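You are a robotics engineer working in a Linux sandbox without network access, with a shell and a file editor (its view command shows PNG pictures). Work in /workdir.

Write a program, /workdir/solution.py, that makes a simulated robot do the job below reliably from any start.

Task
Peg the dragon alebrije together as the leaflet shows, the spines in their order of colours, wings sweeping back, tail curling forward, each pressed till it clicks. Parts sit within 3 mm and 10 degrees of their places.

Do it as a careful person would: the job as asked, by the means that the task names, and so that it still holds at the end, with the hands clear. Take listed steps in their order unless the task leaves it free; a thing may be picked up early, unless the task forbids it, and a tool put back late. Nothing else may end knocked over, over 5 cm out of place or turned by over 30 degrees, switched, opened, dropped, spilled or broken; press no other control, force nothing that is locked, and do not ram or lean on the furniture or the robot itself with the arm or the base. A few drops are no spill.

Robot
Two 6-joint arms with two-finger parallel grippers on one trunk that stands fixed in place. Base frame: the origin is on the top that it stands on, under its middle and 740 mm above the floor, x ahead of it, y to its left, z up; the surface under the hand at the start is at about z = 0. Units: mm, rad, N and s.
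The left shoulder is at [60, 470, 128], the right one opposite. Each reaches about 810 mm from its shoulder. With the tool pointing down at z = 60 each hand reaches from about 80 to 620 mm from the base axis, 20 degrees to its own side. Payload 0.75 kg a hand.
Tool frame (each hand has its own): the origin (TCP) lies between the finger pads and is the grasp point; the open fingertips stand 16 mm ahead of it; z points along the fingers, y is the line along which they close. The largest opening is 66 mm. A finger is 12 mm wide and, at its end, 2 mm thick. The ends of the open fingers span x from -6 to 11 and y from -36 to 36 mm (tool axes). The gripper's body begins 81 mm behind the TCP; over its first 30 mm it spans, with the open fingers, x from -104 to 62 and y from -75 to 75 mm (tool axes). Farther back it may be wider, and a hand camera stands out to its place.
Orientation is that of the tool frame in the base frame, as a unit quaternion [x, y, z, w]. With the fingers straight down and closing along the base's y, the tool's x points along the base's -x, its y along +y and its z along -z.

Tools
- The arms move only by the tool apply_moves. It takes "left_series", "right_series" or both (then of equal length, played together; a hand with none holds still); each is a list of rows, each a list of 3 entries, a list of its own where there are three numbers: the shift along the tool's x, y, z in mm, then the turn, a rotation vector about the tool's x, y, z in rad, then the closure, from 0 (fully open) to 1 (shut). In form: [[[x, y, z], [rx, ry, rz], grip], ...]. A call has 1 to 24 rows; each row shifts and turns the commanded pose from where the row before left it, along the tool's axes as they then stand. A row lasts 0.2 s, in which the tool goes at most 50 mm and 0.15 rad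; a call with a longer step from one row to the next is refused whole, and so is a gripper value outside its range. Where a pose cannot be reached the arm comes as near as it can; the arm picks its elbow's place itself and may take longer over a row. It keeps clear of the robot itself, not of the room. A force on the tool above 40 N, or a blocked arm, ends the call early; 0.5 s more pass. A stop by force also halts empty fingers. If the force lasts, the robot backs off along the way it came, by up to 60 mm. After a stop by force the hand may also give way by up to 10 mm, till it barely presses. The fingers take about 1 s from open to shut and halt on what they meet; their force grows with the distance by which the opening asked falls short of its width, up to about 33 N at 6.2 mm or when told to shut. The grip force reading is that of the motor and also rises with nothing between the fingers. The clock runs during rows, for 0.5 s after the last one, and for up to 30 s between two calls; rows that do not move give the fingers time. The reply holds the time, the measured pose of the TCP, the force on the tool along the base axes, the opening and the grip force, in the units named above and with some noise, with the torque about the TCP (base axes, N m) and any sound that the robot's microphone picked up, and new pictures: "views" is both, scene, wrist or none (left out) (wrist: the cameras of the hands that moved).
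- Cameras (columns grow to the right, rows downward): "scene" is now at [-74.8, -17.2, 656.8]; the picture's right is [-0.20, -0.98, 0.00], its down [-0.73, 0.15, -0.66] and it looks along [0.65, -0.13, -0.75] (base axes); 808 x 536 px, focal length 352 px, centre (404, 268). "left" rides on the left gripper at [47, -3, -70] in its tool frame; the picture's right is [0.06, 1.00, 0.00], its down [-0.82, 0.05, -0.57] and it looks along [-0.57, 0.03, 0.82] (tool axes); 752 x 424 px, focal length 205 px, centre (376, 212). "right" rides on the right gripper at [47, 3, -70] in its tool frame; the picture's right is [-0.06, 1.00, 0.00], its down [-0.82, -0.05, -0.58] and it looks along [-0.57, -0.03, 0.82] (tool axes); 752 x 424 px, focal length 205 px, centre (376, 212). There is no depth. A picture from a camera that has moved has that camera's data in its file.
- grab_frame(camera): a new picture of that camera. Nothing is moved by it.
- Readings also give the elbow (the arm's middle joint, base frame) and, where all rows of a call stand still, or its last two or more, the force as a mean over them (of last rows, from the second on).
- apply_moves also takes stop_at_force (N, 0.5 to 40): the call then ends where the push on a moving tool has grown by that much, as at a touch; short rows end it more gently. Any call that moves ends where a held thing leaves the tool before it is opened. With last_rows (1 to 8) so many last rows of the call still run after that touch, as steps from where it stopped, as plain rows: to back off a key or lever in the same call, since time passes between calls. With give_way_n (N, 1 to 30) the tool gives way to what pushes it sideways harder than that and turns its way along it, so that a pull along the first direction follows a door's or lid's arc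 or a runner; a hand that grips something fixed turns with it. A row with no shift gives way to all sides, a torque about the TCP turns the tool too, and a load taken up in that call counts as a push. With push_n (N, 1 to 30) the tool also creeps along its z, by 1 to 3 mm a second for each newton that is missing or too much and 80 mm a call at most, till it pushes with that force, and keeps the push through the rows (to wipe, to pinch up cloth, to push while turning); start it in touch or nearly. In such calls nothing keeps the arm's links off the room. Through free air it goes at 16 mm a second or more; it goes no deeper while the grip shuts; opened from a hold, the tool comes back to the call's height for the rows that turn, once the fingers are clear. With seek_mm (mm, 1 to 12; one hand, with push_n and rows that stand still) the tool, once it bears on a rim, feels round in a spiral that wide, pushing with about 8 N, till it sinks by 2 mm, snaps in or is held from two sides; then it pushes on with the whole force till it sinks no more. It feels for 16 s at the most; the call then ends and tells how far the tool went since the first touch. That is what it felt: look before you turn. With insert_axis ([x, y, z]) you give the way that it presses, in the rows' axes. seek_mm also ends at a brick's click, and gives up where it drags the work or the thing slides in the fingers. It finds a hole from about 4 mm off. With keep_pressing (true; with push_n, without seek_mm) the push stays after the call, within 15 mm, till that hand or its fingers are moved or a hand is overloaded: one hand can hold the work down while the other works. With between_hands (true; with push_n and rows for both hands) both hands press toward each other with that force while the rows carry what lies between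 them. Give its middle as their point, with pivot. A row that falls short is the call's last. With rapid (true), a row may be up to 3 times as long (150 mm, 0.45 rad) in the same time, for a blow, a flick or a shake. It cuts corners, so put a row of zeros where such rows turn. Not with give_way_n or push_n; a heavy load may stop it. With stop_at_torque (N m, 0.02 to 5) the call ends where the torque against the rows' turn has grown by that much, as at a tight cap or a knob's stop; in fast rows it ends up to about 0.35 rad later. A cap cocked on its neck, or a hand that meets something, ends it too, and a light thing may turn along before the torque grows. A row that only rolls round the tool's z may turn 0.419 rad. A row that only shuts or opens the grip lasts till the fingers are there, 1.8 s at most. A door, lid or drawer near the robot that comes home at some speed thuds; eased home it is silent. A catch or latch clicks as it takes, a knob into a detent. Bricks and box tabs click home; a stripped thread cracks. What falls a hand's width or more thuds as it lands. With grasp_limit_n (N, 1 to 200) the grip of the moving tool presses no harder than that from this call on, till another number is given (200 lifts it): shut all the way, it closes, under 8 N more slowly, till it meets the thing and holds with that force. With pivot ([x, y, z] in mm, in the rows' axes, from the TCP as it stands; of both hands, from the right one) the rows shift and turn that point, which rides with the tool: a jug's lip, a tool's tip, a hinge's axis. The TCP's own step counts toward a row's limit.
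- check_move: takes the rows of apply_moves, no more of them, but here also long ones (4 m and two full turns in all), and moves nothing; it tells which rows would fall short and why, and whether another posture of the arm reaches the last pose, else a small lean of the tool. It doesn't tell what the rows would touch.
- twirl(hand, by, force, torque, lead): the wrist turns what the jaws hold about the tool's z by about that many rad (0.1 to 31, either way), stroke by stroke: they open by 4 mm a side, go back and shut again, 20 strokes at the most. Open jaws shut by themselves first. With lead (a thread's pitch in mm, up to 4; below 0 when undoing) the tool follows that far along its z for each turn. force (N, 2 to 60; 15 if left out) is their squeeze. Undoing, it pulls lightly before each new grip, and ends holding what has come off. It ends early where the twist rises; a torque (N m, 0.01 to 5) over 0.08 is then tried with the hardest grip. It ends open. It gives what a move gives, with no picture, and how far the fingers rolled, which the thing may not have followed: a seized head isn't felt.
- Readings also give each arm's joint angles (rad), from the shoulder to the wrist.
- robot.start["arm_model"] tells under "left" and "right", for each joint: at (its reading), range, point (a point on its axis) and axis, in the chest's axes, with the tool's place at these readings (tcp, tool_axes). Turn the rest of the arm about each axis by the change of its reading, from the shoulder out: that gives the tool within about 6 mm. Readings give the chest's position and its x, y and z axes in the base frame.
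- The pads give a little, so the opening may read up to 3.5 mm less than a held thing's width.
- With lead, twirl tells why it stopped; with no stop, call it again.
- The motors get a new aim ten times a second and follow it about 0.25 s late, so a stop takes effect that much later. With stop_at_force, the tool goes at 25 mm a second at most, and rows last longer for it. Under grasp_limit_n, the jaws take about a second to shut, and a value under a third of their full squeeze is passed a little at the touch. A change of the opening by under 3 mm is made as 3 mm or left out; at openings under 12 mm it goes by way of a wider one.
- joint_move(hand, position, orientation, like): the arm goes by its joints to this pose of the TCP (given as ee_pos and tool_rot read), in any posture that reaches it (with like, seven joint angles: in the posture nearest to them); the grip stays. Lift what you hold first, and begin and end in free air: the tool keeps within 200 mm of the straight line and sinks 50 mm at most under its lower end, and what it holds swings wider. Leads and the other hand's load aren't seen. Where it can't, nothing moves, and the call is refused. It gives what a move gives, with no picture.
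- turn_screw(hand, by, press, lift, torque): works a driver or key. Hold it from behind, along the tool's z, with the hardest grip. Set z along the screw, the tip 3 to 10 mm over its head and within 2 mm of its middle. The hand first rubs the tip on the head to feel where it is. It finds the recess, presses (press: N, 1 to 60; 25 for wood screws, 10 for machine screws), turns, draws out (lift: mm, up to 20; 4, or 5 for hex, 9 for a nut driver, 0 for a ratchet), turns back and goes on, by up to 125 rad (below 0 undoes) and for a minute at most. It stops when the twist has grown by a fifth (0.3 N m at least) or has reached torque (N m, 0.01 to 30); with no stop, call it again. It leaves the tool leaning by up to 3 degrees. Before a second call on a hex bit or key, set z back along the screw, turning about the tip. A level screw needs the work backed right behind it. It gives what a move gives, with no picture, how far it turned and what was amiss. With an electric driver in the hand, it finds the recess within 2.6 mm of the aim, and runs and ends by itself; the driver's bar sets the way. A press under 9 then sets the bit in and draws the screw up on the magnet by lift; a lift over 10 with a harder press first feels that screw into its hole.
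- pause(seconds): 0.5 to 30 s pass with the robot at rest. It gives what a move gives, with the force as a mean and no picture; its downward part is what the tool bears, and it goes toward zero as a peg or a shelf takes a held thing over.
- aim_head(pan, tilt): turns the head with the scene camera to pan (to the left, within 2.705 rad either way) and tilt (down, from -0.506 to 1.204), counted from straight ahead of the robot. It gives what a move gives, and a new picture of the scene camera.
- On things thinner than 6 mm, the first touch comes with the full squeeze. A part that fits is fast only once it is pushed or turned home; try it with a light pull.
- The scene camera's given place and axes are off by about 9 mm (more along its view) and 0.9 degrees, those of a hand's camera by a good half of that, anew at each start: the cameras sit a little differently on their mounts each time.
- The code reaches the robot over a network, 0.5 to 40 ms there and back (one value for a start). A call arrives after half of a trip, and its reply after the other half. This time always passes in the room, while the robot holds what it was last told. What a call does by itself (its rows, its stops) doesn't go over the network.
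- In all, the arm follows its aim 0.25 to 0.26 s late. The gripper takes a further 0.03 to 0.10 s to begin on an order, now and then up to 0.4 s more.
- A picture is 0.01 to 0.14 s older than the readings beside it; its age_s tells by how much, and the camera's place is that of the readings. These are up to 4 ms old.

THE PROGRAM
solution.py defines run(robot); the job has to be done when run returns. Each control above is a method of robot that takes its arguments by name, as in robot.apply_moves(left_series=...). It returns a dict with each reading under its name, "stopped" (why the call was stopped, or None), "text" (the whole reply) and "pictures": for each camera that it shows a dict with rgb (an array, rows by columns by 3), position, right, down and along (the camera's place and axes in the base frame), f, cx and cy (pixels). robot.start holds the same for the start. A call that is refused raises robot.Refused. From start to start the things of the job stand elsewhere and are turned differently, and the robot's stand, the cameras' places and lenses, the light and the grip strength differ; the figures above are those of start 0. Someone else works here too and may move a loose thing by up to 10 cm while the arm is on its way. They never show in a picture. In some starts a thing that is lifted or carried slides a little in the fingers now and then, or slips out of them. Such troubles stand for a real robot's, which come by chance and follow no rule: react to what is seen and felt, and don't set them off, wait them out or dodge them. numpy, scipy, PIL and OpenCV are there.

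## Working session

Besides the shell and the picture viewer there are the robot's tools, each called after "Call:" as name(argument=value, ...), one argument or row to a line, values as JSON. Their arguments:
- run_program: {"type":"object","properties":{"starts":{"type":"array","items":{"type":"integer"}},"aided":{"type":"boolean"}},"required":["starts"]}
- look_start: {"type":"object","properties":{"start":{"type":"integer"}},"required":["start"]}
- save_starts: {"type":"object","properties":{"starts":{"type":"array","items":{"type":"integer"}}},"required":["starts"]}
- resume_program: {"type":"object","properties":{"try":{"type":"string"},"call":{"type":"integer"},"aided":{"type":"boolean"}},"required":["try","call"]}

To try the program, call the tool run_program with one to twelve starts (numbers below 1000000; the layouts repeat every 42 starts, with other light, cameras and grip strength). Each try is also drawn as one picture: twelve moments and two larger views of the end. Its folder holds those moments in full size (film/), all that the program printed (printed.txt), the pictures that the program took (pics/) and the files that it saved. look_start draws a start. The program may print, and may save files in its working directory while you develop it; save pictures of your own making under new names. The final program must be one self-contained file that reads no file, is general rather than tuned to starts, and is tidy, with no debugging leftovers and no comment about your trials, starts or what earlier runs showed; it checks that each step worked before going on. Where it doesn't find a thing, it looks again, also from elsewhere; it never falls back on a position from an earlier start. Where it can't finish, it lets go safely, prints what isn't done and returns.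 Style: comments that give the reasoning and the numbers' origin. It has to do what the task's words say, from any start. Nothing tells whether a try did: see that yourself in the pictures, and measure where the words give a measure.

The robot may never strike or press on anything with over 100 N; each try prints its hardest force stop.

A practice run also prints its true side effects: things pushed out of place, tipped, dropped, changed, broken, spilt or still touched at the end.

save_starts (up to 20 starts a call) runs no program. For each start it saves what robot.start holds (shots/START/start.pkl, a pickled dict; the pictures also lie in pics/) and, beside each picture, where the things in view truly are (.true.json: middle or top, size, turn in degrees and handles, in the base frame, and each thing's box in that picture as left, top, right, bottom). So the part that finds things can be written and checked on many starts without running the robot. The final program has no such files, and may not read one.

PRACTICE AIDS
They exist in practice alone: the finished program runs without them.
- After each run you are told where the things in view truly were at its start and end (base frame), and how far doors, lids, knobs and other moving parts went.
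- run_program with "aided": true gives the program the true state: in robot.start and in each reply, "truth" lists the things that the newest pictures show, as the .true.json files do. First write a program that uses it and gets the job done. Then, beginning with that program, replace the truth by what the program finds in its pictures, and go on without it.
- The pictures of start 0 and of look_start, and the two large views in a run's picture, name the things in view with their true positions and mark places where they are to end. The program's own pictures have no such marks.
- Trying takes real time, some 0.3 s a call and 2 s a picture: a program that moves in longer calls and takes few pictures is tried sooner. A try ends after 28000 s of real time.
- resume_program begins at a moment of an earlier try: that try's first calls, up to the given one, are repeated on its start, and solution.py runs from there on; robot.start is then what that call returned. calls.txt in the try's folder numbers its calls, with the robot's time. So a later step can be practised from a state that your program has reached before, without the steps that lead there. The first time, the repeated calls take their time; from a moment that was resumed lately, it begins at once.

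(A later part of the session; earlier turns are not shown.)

Call:
run_program(
  starts=[1099,1100,1101,1102,1103,1104,1105,1106,1107,1108,1109,1110],
)

```text
start 1099: the program ran to its end; ended at 846 s after 596 calls; force stops 0; side effects: none; picture: runs/112_start1099/film.png
truly, at the start (base frame, mm): dragon body middle [298.0, -7.0, 62.0], turned 69.0 degrees; red spine middle [346.0, 398.0, 28.0], turned -116.0 degrees; orange spine middle [282.0, 402.0, 31.0], turned -116.0 degrees; yellow spine middle [302.0, 308.0, 34.0], turned -116.0 degrees; green spine middle [237.0, 312.0, 35.0], turned -116.0 degrees; blue spine middle [304.0, 447.0, 34.0], turned -116.0 degrees; purple spine middle [324.0, 353.0, 31.0], turned -116.0 degrees; pink spine middle [259.0, 357.0, 28.0], turned -116.0 degrees; white horn middle [349.0, -356.0, 34.0], turned -97.0 degrees; yellow ear middle [362.0, -257.0, 39.0], turned -97.0 degrees; orange wing middle [397.0, -294.0, 56.0], turned -97.0 degrees; white horn middle [343.0, -406.0, 34.0], turned -97.0 degrees; yellow ear middle [355.0, -307.0, 39.0], turned -97.0 degrees; orange wing middle [437.0, -299.0, 56.0], turned -97.0 degrees; green tail middle [408.0, -406.0, 63.0], turned -97.0 degrees; leaflet middle [574.0, 63.0, 133.0], turned -90.0 degrees
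truly, at the end (base frame, mm): dragon body middle [180.0, -116.0, 62.0], turned 45.0 degrees; red spine middle [154.0, -143.0, 96.0], turned 45.0 degrees; orange spine middle [171.0, -126.0, 101.0], turned 45.0 degrees; yellow spine middle [188.0, -108.0, 104.0], turned 45.0 degrees; green spine middle [206.0, -91.0, 105.0], turned 45.0 degrees; blue spine middle [223.0, -74.0, 103.0], turned 45.0 degrees; purple spine middle [240.0, -56.0, 99.0], turned 45.0 degrees; pink spine middle [258.0, -39.0, 94.0], turned 45.0 degrees; white horn middle [85.0, -193.0, 137.0], turned 45.0 degrees; yellow ear middle [106.0, -163.0, 145.0], turned 45.0 degrees; orange wing middle [212.0, -125.0, 125.0], turned 46.0 degrees; white horn middle [104.0, -212.0, 137.0], turned 40.0 degrees; yellow ear middle [134.0, -191.0, 145.0], turned 45.0 degrees; orange wing middle [171.0, -84.0, 125.0], turned 45.0 degrees; green tail middle [290.0, -7.0, 124.0], turned 45.0 degrees; spine drying board middle [295.0, 368.0, 9.0], turned -116.0 degrees
All parts have clicked home.

start 1100: the program ran to its end; ended at 947 s after 653 calls; force stops 0; side effects: none; picture: runs/112_start1100/film.png
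truly, at the start (base frame, mm): dragon body middle [276.0, -155.0, 62.0], turned -14.0 degrees; red spine middle [255.0, 257.0, 28.0], turned -93.0 degrees; orange spine middle [194.0, 235.0, 31.0], turned -93.0 degrees; yellow spine middle [250.0, 157.0, 34.0], turned -93.0 degrees; green spine middle [189.0, 135.0, 35.0], turned -93.0 degrees; blue spine middle [196.0, 285.0, 34.0], turned -93.0 degrees; purple spine middle [252.0, 207.0, 31.0], turned -93.0 degrees; pink spine middle [191.0, 185.0, 28.0], turned -93.0 degrees; white horn middle [374.0, -435.0, 34.0], turned -55.0 degrees; yellow ear middle [316.0, -353.0, 39.0], turned -55.0 degrees; orange wing middle [368.0, -356.0, 56.0], turned -55.0 degrees; white horn middle [403.0, -476.0, 34.0], turned -55.0 degrees; yellow ear middle [345.0, -394.0, 39.0], turned -55.0 degrees; orange wing middle [400.0, -333.0, 56.0], turned -55.0 degrees; green tail middle [451.0, -432.0, 63.0], turned -55.0 degrees; wing drying board middle [388.0, -394.0, 9.0], turned -55.0 degrees
truly, at the end (base frame, mm): dragon body middle [189.0, -46.0, 62.0], turned 13.0 degrees; red spine middle [152.0, -55.0, 96.0], turned 13.0 degrees; orange spine middle [176.0, -49.0, 101.0], turned 12.0 degrees; yellow spine middle [200.0, -44.0, 104.0], turned 13.0 degrees; green spine middle [224.0, -38.0, 105.0], turned 13.0 degrees; blue spine middle [248.0, -33.0, 103.0], turned 13.0 degrees; purple spine middle [272.0, -27.0, 99.0], turned 13.0 degrees; pink spine middle [296.0, -22.0, 94.0], turned 13.0 degrees; white horn middle [67.0, -60.0, 137.0], turned 11.0 degrees; yellow ear middle [101.0, -46.0, 145.0], turned 12.0 degrees; orange wing middle [211.0, -71.0, 125.0], turned 13.0 degrees; white horn middle [73.0, -87.0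, 137.0], turned 10.0 degrees; yellow ear middle [110.0, -85.0, 145.0], turned 13.0 degrees; orange wing middle [198.0, -14.0, 125.0], turned 13.0 degrees; green tail middle [340.0, -12.0, 124.0], turned 12.0 degrees; wing drying board middle [388.0, -393.0, 9.0], turned -55.0 degrees
red spine: the dragon is not where it was
All parts have clicked home.

start 1101: the program ran to its end; ended at 801 s after 558 calls; force stops 0; side effects: none; picture: runs/112_start1101/film.png
truly, at the start (base frame, mm): dragon body middle [219.0, -46.0, 62.0], turned 51.0 degrees; red spine middle [432.0, 322.0, 28.0], turned -99.0 degrees; orange spine middle [369.0, 306.0, 31.0], turned -99.0 degrees; yellow spine middle [417.0, 223.0, 34.0], turned -99.0 degrees; green spine middle [354.0, 207.0, 35.0], turned -99.0 degrees; blue spine middle [377.0, 356.0, 34.0], turned -99.0 degrees; purple spine middle [425.0, 272.0, 31.0], turned -99.0 degrees; pink spine middle [361.0, 257.0, 28.0], turned -99.0 degrees; white horn middle [239.0, -401.0, 34.0], turned -95.0 degrees; yellow ear middle [248.0, -302.0, 39.0], turned -95.0 degrees; orange wing middle [285.0, -337.0, 56.0], turned -95.0 degrees; white horn middle [235.0, -451.0, 34.0], turned -95.0 degrees; yellow ear middle [244.0, -352.0, 39.0], turned -95.0 degrees; orange wing middle [325.0, -341.0, 56.0], turned -95.0 degrees; green tail middle [300.0, -449.0, 63.0], turned -95.0 degrees; wing drying board middle [276.0, -380.0, 9.0], turned -95.0 degrees
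truly, at the end (base frame, mm): dragon body middle [147.0, -103.0, 62.0], turned 50.0 degrees; red spine middle [123.0, -131.0, 96.0], turned 50.0 degrees; orange spine middle [139.0, -113.0, 101.0], turned 49.0 degrees; yellow spine middle [155.0, -94.0, 104.0], turned 50.0 degrees; green spine middle [170.0, -75.0, 105.0], turned 50.0 degrees; blue spine middle [186.0, -57.0, 103.0], turned 50.0 degrees; purple spine middle [202.0, -38.0, 99.0], turned 50.0 degrees; pink spine middle [218.0, -19.0, 94.0], turned 50.0 degrees; white horn middle [58.0, -187.0, 137.0], turned 49.0 degrees; yellow ear middle [77.0, -155.0, 145.0], turned 50.0 degrees; orange wing middle [180.0, -109.0, 125.0], turned 50.0 degrees; white horn middle [79.0, -204.0, 137.0], turned 50.0 degrees; yellow ear middle [107.0, -181.0, 145.0], turned 49.0 degrees; orange wing middle [136.0, -71.0, 125.0], turned 49.0 degrees; green tail middle [247.0, 15.0, 124.0], turned 50.0 degrees; wing drying board middle [277.0, -377.0, 9.0], turned -95.0 degrees
All parts have clicked home.

start 1102: the program ran to its end; ended at 920 s after 621 calls; force stops 0; side effects: none; picture: runs/112_start1102/film.png
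truly, at the start (base frame, mm): dragon body middle [292.0, -106.0, 62.0], turned 74.0 degrees; red spine middle [225.0, 263.0, 28.0], turned -106.0 degrees; orange spine middle [161.0, 256.0, 31.0], turned -106.0 degrees; yellow spine middle [197.0, 167.0, 34.0], turned -106.0 degrees; green spine middle [133.0, 160.0, 35.0], turned -106.0 degrees; blue spine middle [175.0, 304.0, 34.0], turned -106.0 degrees; purple spine middle [211.0, 215.0, 31.0], turned -106.0 degrees; pink spine middle [147.0, 208.0, 28.0], turned -106.0 degrees; white horn middle [262.0, -420.0, 34.0], turned -126.0 degrees; yellow ear middle [321.0, -339.0, 39.0], turned -126.0 degrees; orange wing middle [334.0, -389.0, 56.0], turned -126.0 degrees; white horn middle [232.0, -460.0, 34.0], turned -126.0 degrees; yellow ear middle [291.0, -380.0, 39.0], turned -126.0 degrees; orange wing middle [366.0, -413.0, 56.0], turned -126.0 degrees; green tail middle [289.0, -492.0, 63.0], turned -126.0 degrees; spine drying board middle [182.0, 224.0, 9.0], turned -106.0 degrees
truly, at the end (base frame, mm): dragon body middle [260.0, -165.0, 62.0], turned 75.0 degrees; red spine middle [250.0, -201.0, 96.0], turned 74.0 degrees; orange spine middle [257.0, -178.0, 101.0], turned 75.0 degrees; yellow spine middle [263.0, -154.0, 104.0], turned 75.0 degrees; green spine middle [269.0, -130.0, 105.0], turned 75.0 degrees; blue spine middle [276.0, -107.0, 103.0], turned 75.0 degrees; purple spine middle [282.0, -83.0, 99.0], turned 75.0 degrees; pink spine middle [289.0, -59.0, 94.0], turned 75.0 degrees; white horn middle [216.0, -279.0, 137.0], turned 77.0 degrees; yellow ear middle [219.0, -243.0, 145.0], turned 75.0 degrees; orange wing middle [292.0, -157.0, 125.0], turned 75.0 degrees; white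 horn middle [242.0, -286.0, 137.0], turned 77.0 degrees; yellow ear middle [257.0, -253.0, 145.0], turned 75.0 degrees; orange wing middle [237.0, -142.0, 125.0], turned 75.0 degrees; green tail middle [300.0, -16.0, 124.0], turned 75.0 degrees; wing drying board middle [313.0, -418.0, 9.0], turned -126.0 degrees
All parts have clicked home.

start 1103: the program ran to its end; ended at 800 s after 542 calls; force stops 0; side effects: none; picture: runs/112_start1103/film.png
truly, at the start (base frame, mm): dragon body middle [252.0, 61.0, 62.0], turned 158.0 degrees; red spine middle [336.0, 409.0, 28.0], turned -100.0 degrees; orange spine middle [272.0, 395.0, 31.0], turned -100.0 degrees; yellow spine middle [318.0, 310.0, 34.0], turned -100.0 degrees; green spine middle [255.0, 296.0, 35.0], turned -100.0 degrees; blue spine middle [281.0, 444.0, 34.0], turned -100.0 degrees; purple spine middle [327.0, 359.0, 31.0], turned -100.0 degrees; pink spine middle [263.0, 345.0, 28.0], turned -100.0 degrees; white horn middle [238.0, -347.0, 34.0], turned -113.0 degrees; yellow ear middle [277.0, -255.0, 39.0], turned -113.0 degrees; orange wing middle [301.0, -300.0, 56.0], turned -113.0 degrees; white horn middle [219.0, -393.0, 34.0], turned -113.0 degrees; yellow ear middle [257.0, -301.0, 39.0], turned -113.0 degrees; orange wing middle [338.0, -315.0, 56.0], turned -113.0 degrees; green tail middle [282.0, -411.0, 63.0], turned -113.0 degrees; leaflet middle [579.0, 49.0, 133.0], turned -101.0 degrees
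truly, at the end (base frame, mm): dragon body middle [328.0, -100.0, 62.0], turned 133.0 degrees; red spine middle [354.0, -127.0, 96.0], turned 133.0 degrees; orange spine middle [337.0, -109.0, 101.0], turned 133.0 degrees; yellow spine middle [320.0, -91.0, 104.0], turned 133.0 degrees; green spine middle [304.0, -73.0, 105.0], turned 133.0 degrees; blue spine middle [287.0, -55.0, 103.0], turned 133.0 degrees; purple spine middle [271.0, -37.0, 99.0], turned 132.0 degrees; pink spine middle [254.0, -19.0, 94.0], turned 133.0 degrees; white horn middle [401.0, -198.0, 137.0], turned 130.0 degrees; yellow ear middle [372.0, -176.0, 145.0], turned 132.0 degrees; orange wing middle [338.0, -68.0, 125.0], turned 132.0 degrees; white horn middle [421.0, -180.0, 137.0], turned 139.0 degrees; yellow ear middle [401.0, -149.0, 145.0], turned 133.0 degrees; orange wing middle [296.0, -107.0, 125.0], turned 133.0 degrees; green tail middle [223.0, 14.0, 124.0], turned 132.0 degrees; spine drying board middle [304.0, 363.0, 9.0], turned -101.0 degrees
All parts have clicked home.

start 1104: the program ran to its end; ended at 847 s after 581 calls; force stops 0; side effects: none; picture: runs/112_start1104/film.png
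truly, at the start (base frame, mm): dragon body middle [299.0, 32.0, 62.0], turned 95.0 degrees; red spine middle [276.0, 386.0, 28.0], turned -93.0 degrees; orange spine middle [214.0, 365.0, 31.0], turned -93.0 degrees; yellow spine middle [270.0, 286.0, 34.0], turned -93.0 degrees; green spine middle [208.0, 265.0, 35.0], turned -93.0 degrees; blue spine middle [217.0, 414.0, 34.0], turned -93.0 degrees; purple spine middle [273.0, 336.0, 31.0], turned -93.0 degrees; pink spine middle [211.0, 315.0, 28.0], turned -93.0 degrees; white horn middle [299.0, -335.0, 34.0], turned -84.0 degrees; yellow ear middle [288.0, -236.0, 39.0], turned -84.0 degrees; orange wing middle [332.0, -264.0, 56.0], turned -84.0 degrees; white horn middle [304.0, -385.0, 34.0], turned -84.0 degrees; yellow ear middle [294.0, -286.0, 39.0], turned -84.0 degrees; orange wing middle [371.0, -259.0, 56.0], turned -84.0 degrees; green tail middle [368.0, -370.0, 63.0], turned -84.0 degrees; spine drying board middle [243.0, 338.0, 9.0], turned -93.0 degrees
truly, at the end (base frame, mm): dragon body middle [267.0, -42.0, 62.0], turned 147.0 degrees; red spine middle [299.0, -62.0, 96.0], turned 147.0 degrees; orange spine middle [278.0, -49.0, 101.0], turned 147.0 degrees; yellow spine middle [258.0, -36.0, 104.0], turned 147.0 degrees; green spine middle [237.0, -22.0, 105.0], turned 147.0 degrees; blue spine middle [216.0, -9.0, 103.0], turned 147.0 degrees; purple spine middle [196.0, 4.0, 99.0], turned 147.0 degrees; pink spine middle [175.0, 17.0, 94.0], turned 147.0 degrees; white horn middle [362.0, -119.0, 137.0], turned 147.0 degrees; yellow ear middle [329.0, -105.0, 145.0], turned 148.0 degrees; orange wing middle [269.0, -8.0, 125.0], turned 147.0 degrees; white horn middle [377.0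, -96.0, 137.0], turned 143.0 degrees; yellow ear middle [350.0, -71.0, 145.0], turned 148.0 degrees; orange wing middle [238.0, -57.0, 125.0], turned 147.0 degrees; green tail middle [137.0, 42.0, 124.0], turned 147.0 degrees; spine drying board middle [247.0, 335.0, 9.0], turned -93.0 degrees
All parts have clicked home.

start 1105: the program ran to its end; ended at 863 s after 600 calls; force stops 0; side effects: none; picture: runs/112_start1105/film.png
truly, at the start (base frame, mm): dragon body middle [276.0, 20.0, 62.0], turned -145.0 degrees; red spine middle [371.0, 367.0, 28.0], turned -104.0 degrees; orange spine middle [306.0, 357.0, 31.0], turned -104.0 degrees; yellow spine middle [347.0, 270.0, 34.0], turned -104.0 degrees; green spine middle [283.0, 260.0, 35.0], turned -104.0 degrees; blue spine middle [318.0, 406.0, 34.0], turned -104.0 degrees; purple spine middle [359.0, 318.0, 31.0], turned -104.0 degrees; pink spine middle [294.0, 308.0, 28.0], turned -104.0 degrees; white horn middle [229.0, -349.0, 34.0], turned -55.0 degrees; yellow ear middle [172.0, -267.0, 39.0], turned -55.0 degrees; orange wing middle [223.0, -271.0, 56.0], turned -55.0 degrees; white horn middle [257.0, -390.0, 34.0], turned -55.0 degrees; yellow ear middle [201.0, -308.0, 39.0], turned -55.0 degrees; orange wing middle [256.0, -248.0, 56.0], turned -55.0 degrees; green tail middle [306.0, -347.0, 63.0], turned -55.0 degrees; spine drying board middle [330.0, 326.0, 9.0], turned -104.0 degrees
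truly, at the end (base frame, mm): dragon body middle [265.0, -90.0, 62.0], turned 158.0 degrees; red spine middle [300.0, -104.0, 96.0], turned 158.0 degrees; orange spine middle [277.0, -95.0, 101.0], turned 158.0 degrees; yellow spine middle [254.0, -86.0, 104.0], turned 158.0 degrees; green spine middle [232.0, -77.0, 105.0], turned 158.0 degrees; blue spine middle [209.0, -68.0, 103.0], turned 158.0 degrees; purple spine middle [186.0, -58.0, 99.0], turned 158.0 degrees; pink spine middle [163.0, -49.0, 94.0], turned 158.0 degrees; white horn middle [373.0, -148.0, 137.0], turned 160.0 degrees; yellow ear middle [337.0, -140.0, 145.0], turned 158.0 degrees; orange wing middle [260.0, -57.0, 125.0], turned 158.0 degrees; white horn middle [383.0, -123.0, 137.0], turned 157.0 degrees; yellow ear middle [352.0, -103.0, 145.0], turned 158.0 degrees; orange wing middle [239.0, -111.0, 125.0], turned 158.0 degrees; green tail middle [121.0, -33.0, 124.0], turned 158.0 degrees; spine drying board middle [333.0, 325.0, 9.0], turned -104.0 degrees
All parts have clicked home.

start 1106: the program ran to its end; ended at 983 s after 691 calls; force stops 0; side effects: none; picture: runs/112_start1106/film.png
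truly, at the start (base frame, mm): dragon body middle [305.0, -84.0, 62.0], turned 157.0 degrees; red spine middle [250.0, 279.0, 28.0], turned -93.0 degrees; orange spine middle [189.0, 257.0, 31.0], turned -93.0 degrees; yellow spine middle [245.0, 179.0, 34.0], turned -93.0 degrees; green spine middle [183.0, 157.0, 35.0], turned -93.0 degrees; blue spine middle [191.0, 307.0, 34.0], turned -93.0 degrees; purple spine middle [247.0, 229.0, 31.0], turned -93.0 degrees; pink spine middle [186.0, 207.0, 28.0], turned -93.0 degrees; white horn middle [335.0, -446.0, 34.0], turned -118.0 degrees; yellow ear middle [382.0, -357.0, 39.0], turned -118.0 degrees; orange wing middle [402.0, -405.0, 56.0], turned -118.0 degrees; white horn middle [311.0, -490.0, 34.0], turned -118.0 degrees; yellow ear middle [358.0, -401.0, 39.0], turned -118.0 degrees; orange wing middle [437.0, -423.0, 56.0], turned -118.0 degrees; green tail middle [372.0, -513.0, 63.0], turned -118.0 degrees; wing drying board middle [377.0, -440.0, 9.0], turned -118.0 degrees
truly, at the end (base frame, mm): dragon body middle [236.0, -63.0, 62.0], turned 135.0 degrees; red spine middle [263.0, -90.0, 96.0], turned 135.0 degrees; orange spine middle [246.0, -72.0, 101.0], turned 135.0 degrees; yellow spine middle [228.0, -55.0, 104.0], turned 135.0 degrees; green spine middle [211.0, -38.0, 105.0], turned 135.0 degrees; blue spine middle [193.0, -21.0, 103.0], turned 135.0 degrees; purple spine middle [176.0, -3.0, 99.0], turned 135.0 degrees; pink spine middle [159.0, 14.0, 94.0], turned 135.0 degrees; white horn middle [313.0, -158.0, 137.0], turned 138.0 degrees; yellow ear middle [283.0, -138.0, 145.0], turned 135.0 degrees; orange wing middle [245.0, -31.0, 125.0], turned 135.0 degrees; white horn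 middle [332.0, -139.0, 137.0], turned 137.0 degrees; yellow ear middle [311.0, -109.0, 145.0], turned 135.0 degrees; orange wing middle [204.0, -72.0, 125.0], turned 135.0 degrees; green tail middle [127.0, 46.0, 124.0], turned 136.0 degrees; wing drying board middle [385.0, -436.0, 9.0], turned -119.0 degrees
tail: the tail has shifted in the fingers
All parts have clicked home.

start 1107: the program ran to its end; ended at 856 s after 592 calls; force stops 0; side effects: none; picture: runs/112_start1107/film.png
truly, at the start (base frame, mm): dragon body middle [174.0, -52.0, 62.0], turned 106.0 degrees; red spine middle [291.0, 293.0, 28.0], turned -109.0 degrees; orange spine middle [226.0, 289.0, 31.0], turned -109.0 degrees; yellow spine middle [259.0, 199.0, 34.0], turned -109.0 degrees; green spine middle [194.0, 194.0, 35.0], turned -109.0 degrees; blue spine middle [242.0, 336.0, 34.0], turned -109.0 degrees; purple spine middle [275.0, 246.0, 31.0], turned -109.0 degrees; pink spine middle [210.0, 241.0, 28.0], turned -109.0 degrees; white horn middle [293.0, -418.0, 34.0], turned -93.0 degrees; yellow ear middle [299.0, -318.0, 39.0], turned -93.0 degrees; orange wing middle [337.0, -352.0, 56.0], turned -93.0 degrees; white horn middle [290.0, -468.0, 34.0], turned -93.0 degrees; yellow ear middle [296.0, -368.0, 39.0], turned -93.0 degrees; orange wing middle [377.0, -355.0, 56.0], turned -93.0 degrees; green tail middle [355.0, -464.0, 63.0], turned -93.0 degrees; leaflet middle [479.0, -39.0, 133.0], turned -86.0 degrees
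truly, at the end (base frame, mm): dragon body middle [188.0, -102.0, 62.0], turned 118.0 degrees; red spine middle [206.0, -135.0, 96.0], turned 118.0 degrees; orange spine middle [194.0, -114.0, 101.0], turned 118.0 degrees; yellow spine middle [183.0, -92.0, 104.0], turned 118.0 degrees; green spine middle [171.0, -70.0, 105.0], turned 118.0 degrees; blue spine middle [160.0, -49.0, 103.0], turned 118.0 degrees; purple spine middle [148.0, -27.0, 99.0], turned 118.0 degrees; pink spine middle [137.0, -5.0, 94.0], turned 118.0 degrees; white horn middle [233.0, -216.0, 137.0], turned 114.0 degrees; yellow ear middle [210.0, -187.0, 145.0], turned 118.0 degrees; orange wing middle [206.0, -74.0, 125.0], turned 118.0 degrees; white horn middle [257.0, -203.0, 137.0], turned 120.0 degrees; yellow ear middle [246.0, -168.0, 145.0], turned 118.0 degrees; orange wing middle [155.0, -101.0, 125.0], turned 118.0 degrees; green tail middle [116.0, 35.0, 124.0], turned 118.0 degrees; wing drying board middle [329.0, -391.0, 9.0], turned -93.0 degrees
All parts have clicked home.

start 1108: the program ran to its end; ended at 896 s after 618 calls; force stops 0; side effects: none; picture: runs/112_start1108/film.png
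truly, at the start (base frame, mm): dragon body middle [251.0, 11.0, 62.0], turned -160.0 degrees; red spine middle [291.0, 376.0, 28.0], turned -66.0 degrees; orange spine middle [246.0, 328.0, 31.0], turned -66.0 degrees; yellow spine middle [332.0, 285.0, 34.0], turned -66.0 degrees; green spine middle [287.0, 237.0, 35.0], turned -66.0 degrees; blue spine middle [226.0, 374.0, 34.0], turned -66.0 degrees; purple spine middle [311.0, 330.0, 31.0], turned -66.0 degrees; pink spine middle [267.0, 283.0, 28.0], turned -66.0 degrees; white horn middle [320.0, -391.0, 34.0], turned -111.0 degrees; yellow ear middle [356.0, -298.0, 39.0], turned -111.0 degrees; orange wing middle [382.0, -342.0, 56.0], turned -111.0 degrees; white horn middle [303.0, -438.0, 34.0], turned -111.0 degrees; yellow ear middle [338.0, -345.0, 39.0], turned -111.0 degrees; orange wing middle [419.0, -356.0, 56.0], turned -111.0 degrees; green tail middle [366.0, -454.0, 63.0], turned -111.0 degrees; spine drying board middle [284.0, 318.0, 9.0], turned -66.0 degrees
truly, at the end (base frame, mm): dragon body middle [217.0, -62.0, 62.0], turned -173.0 degrees; red spine middle [254.0, -57.0, 96.0], turned -173.0 degrees; orange spine middle [229.0, -61.0, 101.0], turned -173.0 degrees; yellow spine middle [205.0, -64.0, 104.0], turned -173.0 degrees; green spine middle [181.0, -67.0, 105.0], turned -173.0 degrees; blue spine middle [157.0, -70.0, 103.0], turned -173.0 degrees; purple spine middle [132.0, -73.0, 99.0], turned -173.0 degrees; pink spine middle [108.0, -77.0, 94.0], turned -173.0 degrees; white horn middle [339.0, -60.0, 137.0], turned -173.0 degrees; yellow ear middle [304.0, -71.0, 145.0], turned -173.0 degrees; orange wing middle [196.0, -36.0, 125.0], turned -173.0 degrees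; white horn middle [335.0, -33.0, 137.0], turned -172.0 degrees; yellow ear middle [299.0, -31.0, 145.0], turned -173.0 degrees; orange wing middle [204.0, -93.0, 125.0], turned -173.0 degrees; green tail middle [63.0, -83.0, 124.0], turned -172.0 degrees; wing drying board middle [361.0, -380.0, 9.0], turned -111.0 degrees
All parts have clicked home.

start 1109: the program ran to its end; ended at 827 s after 593 calls; force stops 0; side effects: none; picture: runs/112_start1109/film.png
truly, at the start (base frame, mm): dragon body middle [304.0, 37.0, 62.0], turned -134.0 degrees; red spine middle [364.0, 423.0, 28.0], turned -105.0 degrees; orange spine middle [299.0, 414.0, 31.0], turned -105.0 degrees; yellow spine middle [338.0, 326.0, 34.0], turned -105.0 degrees; green spine middle [274.0, 317.0, 35.0], turned -105.0 degrees; blue spine middle [312.0, 462.0, 34.0], turned -105.0 degrees; purple spine middle [351.0, 374.0, 31.0], turned -105.0 degrees; pink spine middle [287.0, 365.0, 28.0], turned -105.0 degrees; white horn middle [242.0, -344.0, 34.0], turned -96.0 degrees; yellow ear middle [252.0, -244.0, 39.0], turned -96.0 degrees; orange wing middle [288.0, -280.0, 56.0], turned -96.0 degrees; white horn middle [237.0, -393.0, 34.0], turned -96.0 degrees; yellow ear middle [247.0, -294.0, 39.0], turned -96.0 degrees; orange wing middle [328.0, -284.0, 56.0], turned -96.0 degrees; green tail middle [302.0, -392.0, 63.0], turned -96.0 degrees; spine drying board middle [322.0, 382.0, 9.0], turned -105.0 degrees
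truly, at the end (base frame, mm): dragon body middle [242.0, -63.0, 62.0], turned -179.0 degrees; red spine middle [280.0, -62.0, 96.0], turned -178.0 degrees; orange spine middle [255.0, -63.0, 101.0], turned -179.0 degrees; yellow spine middle [231.0, -63.0, 104.0], turned -179.0 degrees; green spine middle [206.0, -64.0, 105.0], turned -179.0 degrees; blue spine middle [182.0, -64.0, 103.0], turned -179.0 degrees; purple spine middle [157.0, -65.0, 99.0], turned -179.0 degrees; pink spine middle [133.0, -65.0, 94.0], turned -179.0 degrees; white horn middle [364.0, -74.0, 137.0], turned 177.0 degrees; yellow ear middle [328.0, -81.0, 145.0], turned -179.0 degrees; orange wing middle [225.0, -34.0, 125.0], turned -179.0 degrees; white horn middle [363.0, -47.0, 137.0], turned 176.0 degrees; yellow ear middle [327.0, -41.0, 145.0], turned -179.0 degrees; orange wing middle [226.0, -92.0, 125.0], turned -179.0 degrees; green tail middle [87.0, -66.0, 124.0], turned -179.0 degrees; spine drying board middle [325.0, 381.0, 9.0], turned -105.0 degrees
All parts have clicked home.

start 1110: the program ran to its end; ended at 885 s after 612 calls; force stops 0; side effects: none; picture: runs/112_start1110/film.png
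truly, at the start (base frame, mm): dragon body middle [259.0, 49.0, 62.0], turned 155.0 degrees; red spine middle [355.0, 375.0, 28.0], turned -113.0 degrees; orange spine middle [290.0, 375.0, 31.0], turned -113.0 degrees; yellow spine middle [316.0, 283.0, 34.0], turned -113.0 degrees; green spine middle [251.0, 283.0, 35.0], turned -113.0 degrees; blue spine middle [309.0, 421.0, 34.0], turned -113.0 degrees; purple spine middle [336.0, 329.0, 31.0], turned -113.0 degrees; pink spine middle [271.0, 329.0, 28.0], turned -113.0 degrees; white horn middle [233.0, -312.0, 34.0], turned -120.0 degrees; yellow ear middle [283.0, -225.0, 39.0], turned -120.0 degrees; orange wing middle [301.0, -273.0, 56.0], turned -120.0 degrees; white horn middle [208.0, -355.0, 34.0], turned -120.0 degrees; yellow ear middle [258.0, -269.0, 39.0], turned -120.0 degrees; orange wing middle [336.0, -293.0, 56.0], turned -120.0 degrees; green tail middle [269.0, -381.0, 63.0], turned -120.0 degrees; leaflet middle [567.0, 155.0, 133.0], turned -95.0 degrees
truly, at the end (base frame, mm): dragon body middle [304.0, -97.0, 62.0], turned 152.0 degrees; red spine middle [337.0, -114.0, 96.0], turned 152.0 degrees; orange spine middle [315.0, -103.0, 101.0], turned 152.0 degrees; yellow spine middle [294.0, -91.0, 104.0], turned 152.0 degrees; green spine middle [272.0, -80.0, 105.0], turned 152.0 degrees; blue spine middle [250.0, -68.0, 103.0], turned 152.0 degrees; purple spine middle [229.0, -57.0, 99.0], turned 152.0 degrees; pink spine middle [207.0, -46.0, 94.0], turned 152.0 degrees; white horn middle [405.0, -165.0, 137.0], turned 153.0 degrees; yellow ear middle [370.0, -154.0, 145.0], turned 152.0 degrees; orange wing middle [303.0, -63.0, 125.0], turned 152.0 degrees; white horn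 middle [418.0, -141.0, 137.0], turned 154.0 degrees; yellow ear middle [389.0, -119.0, 145.0], turned 152.0 degrees; orange wing middle [276.0, -115.0, 125.0], turned 152.0 degrees; green tail middle [167.0, -25.0, 124.0], turned 152.0 degrees; spine drying board middle [312.0, 340.0, 9.0], turned -113.0 degrees
All parts have clicked home.
```

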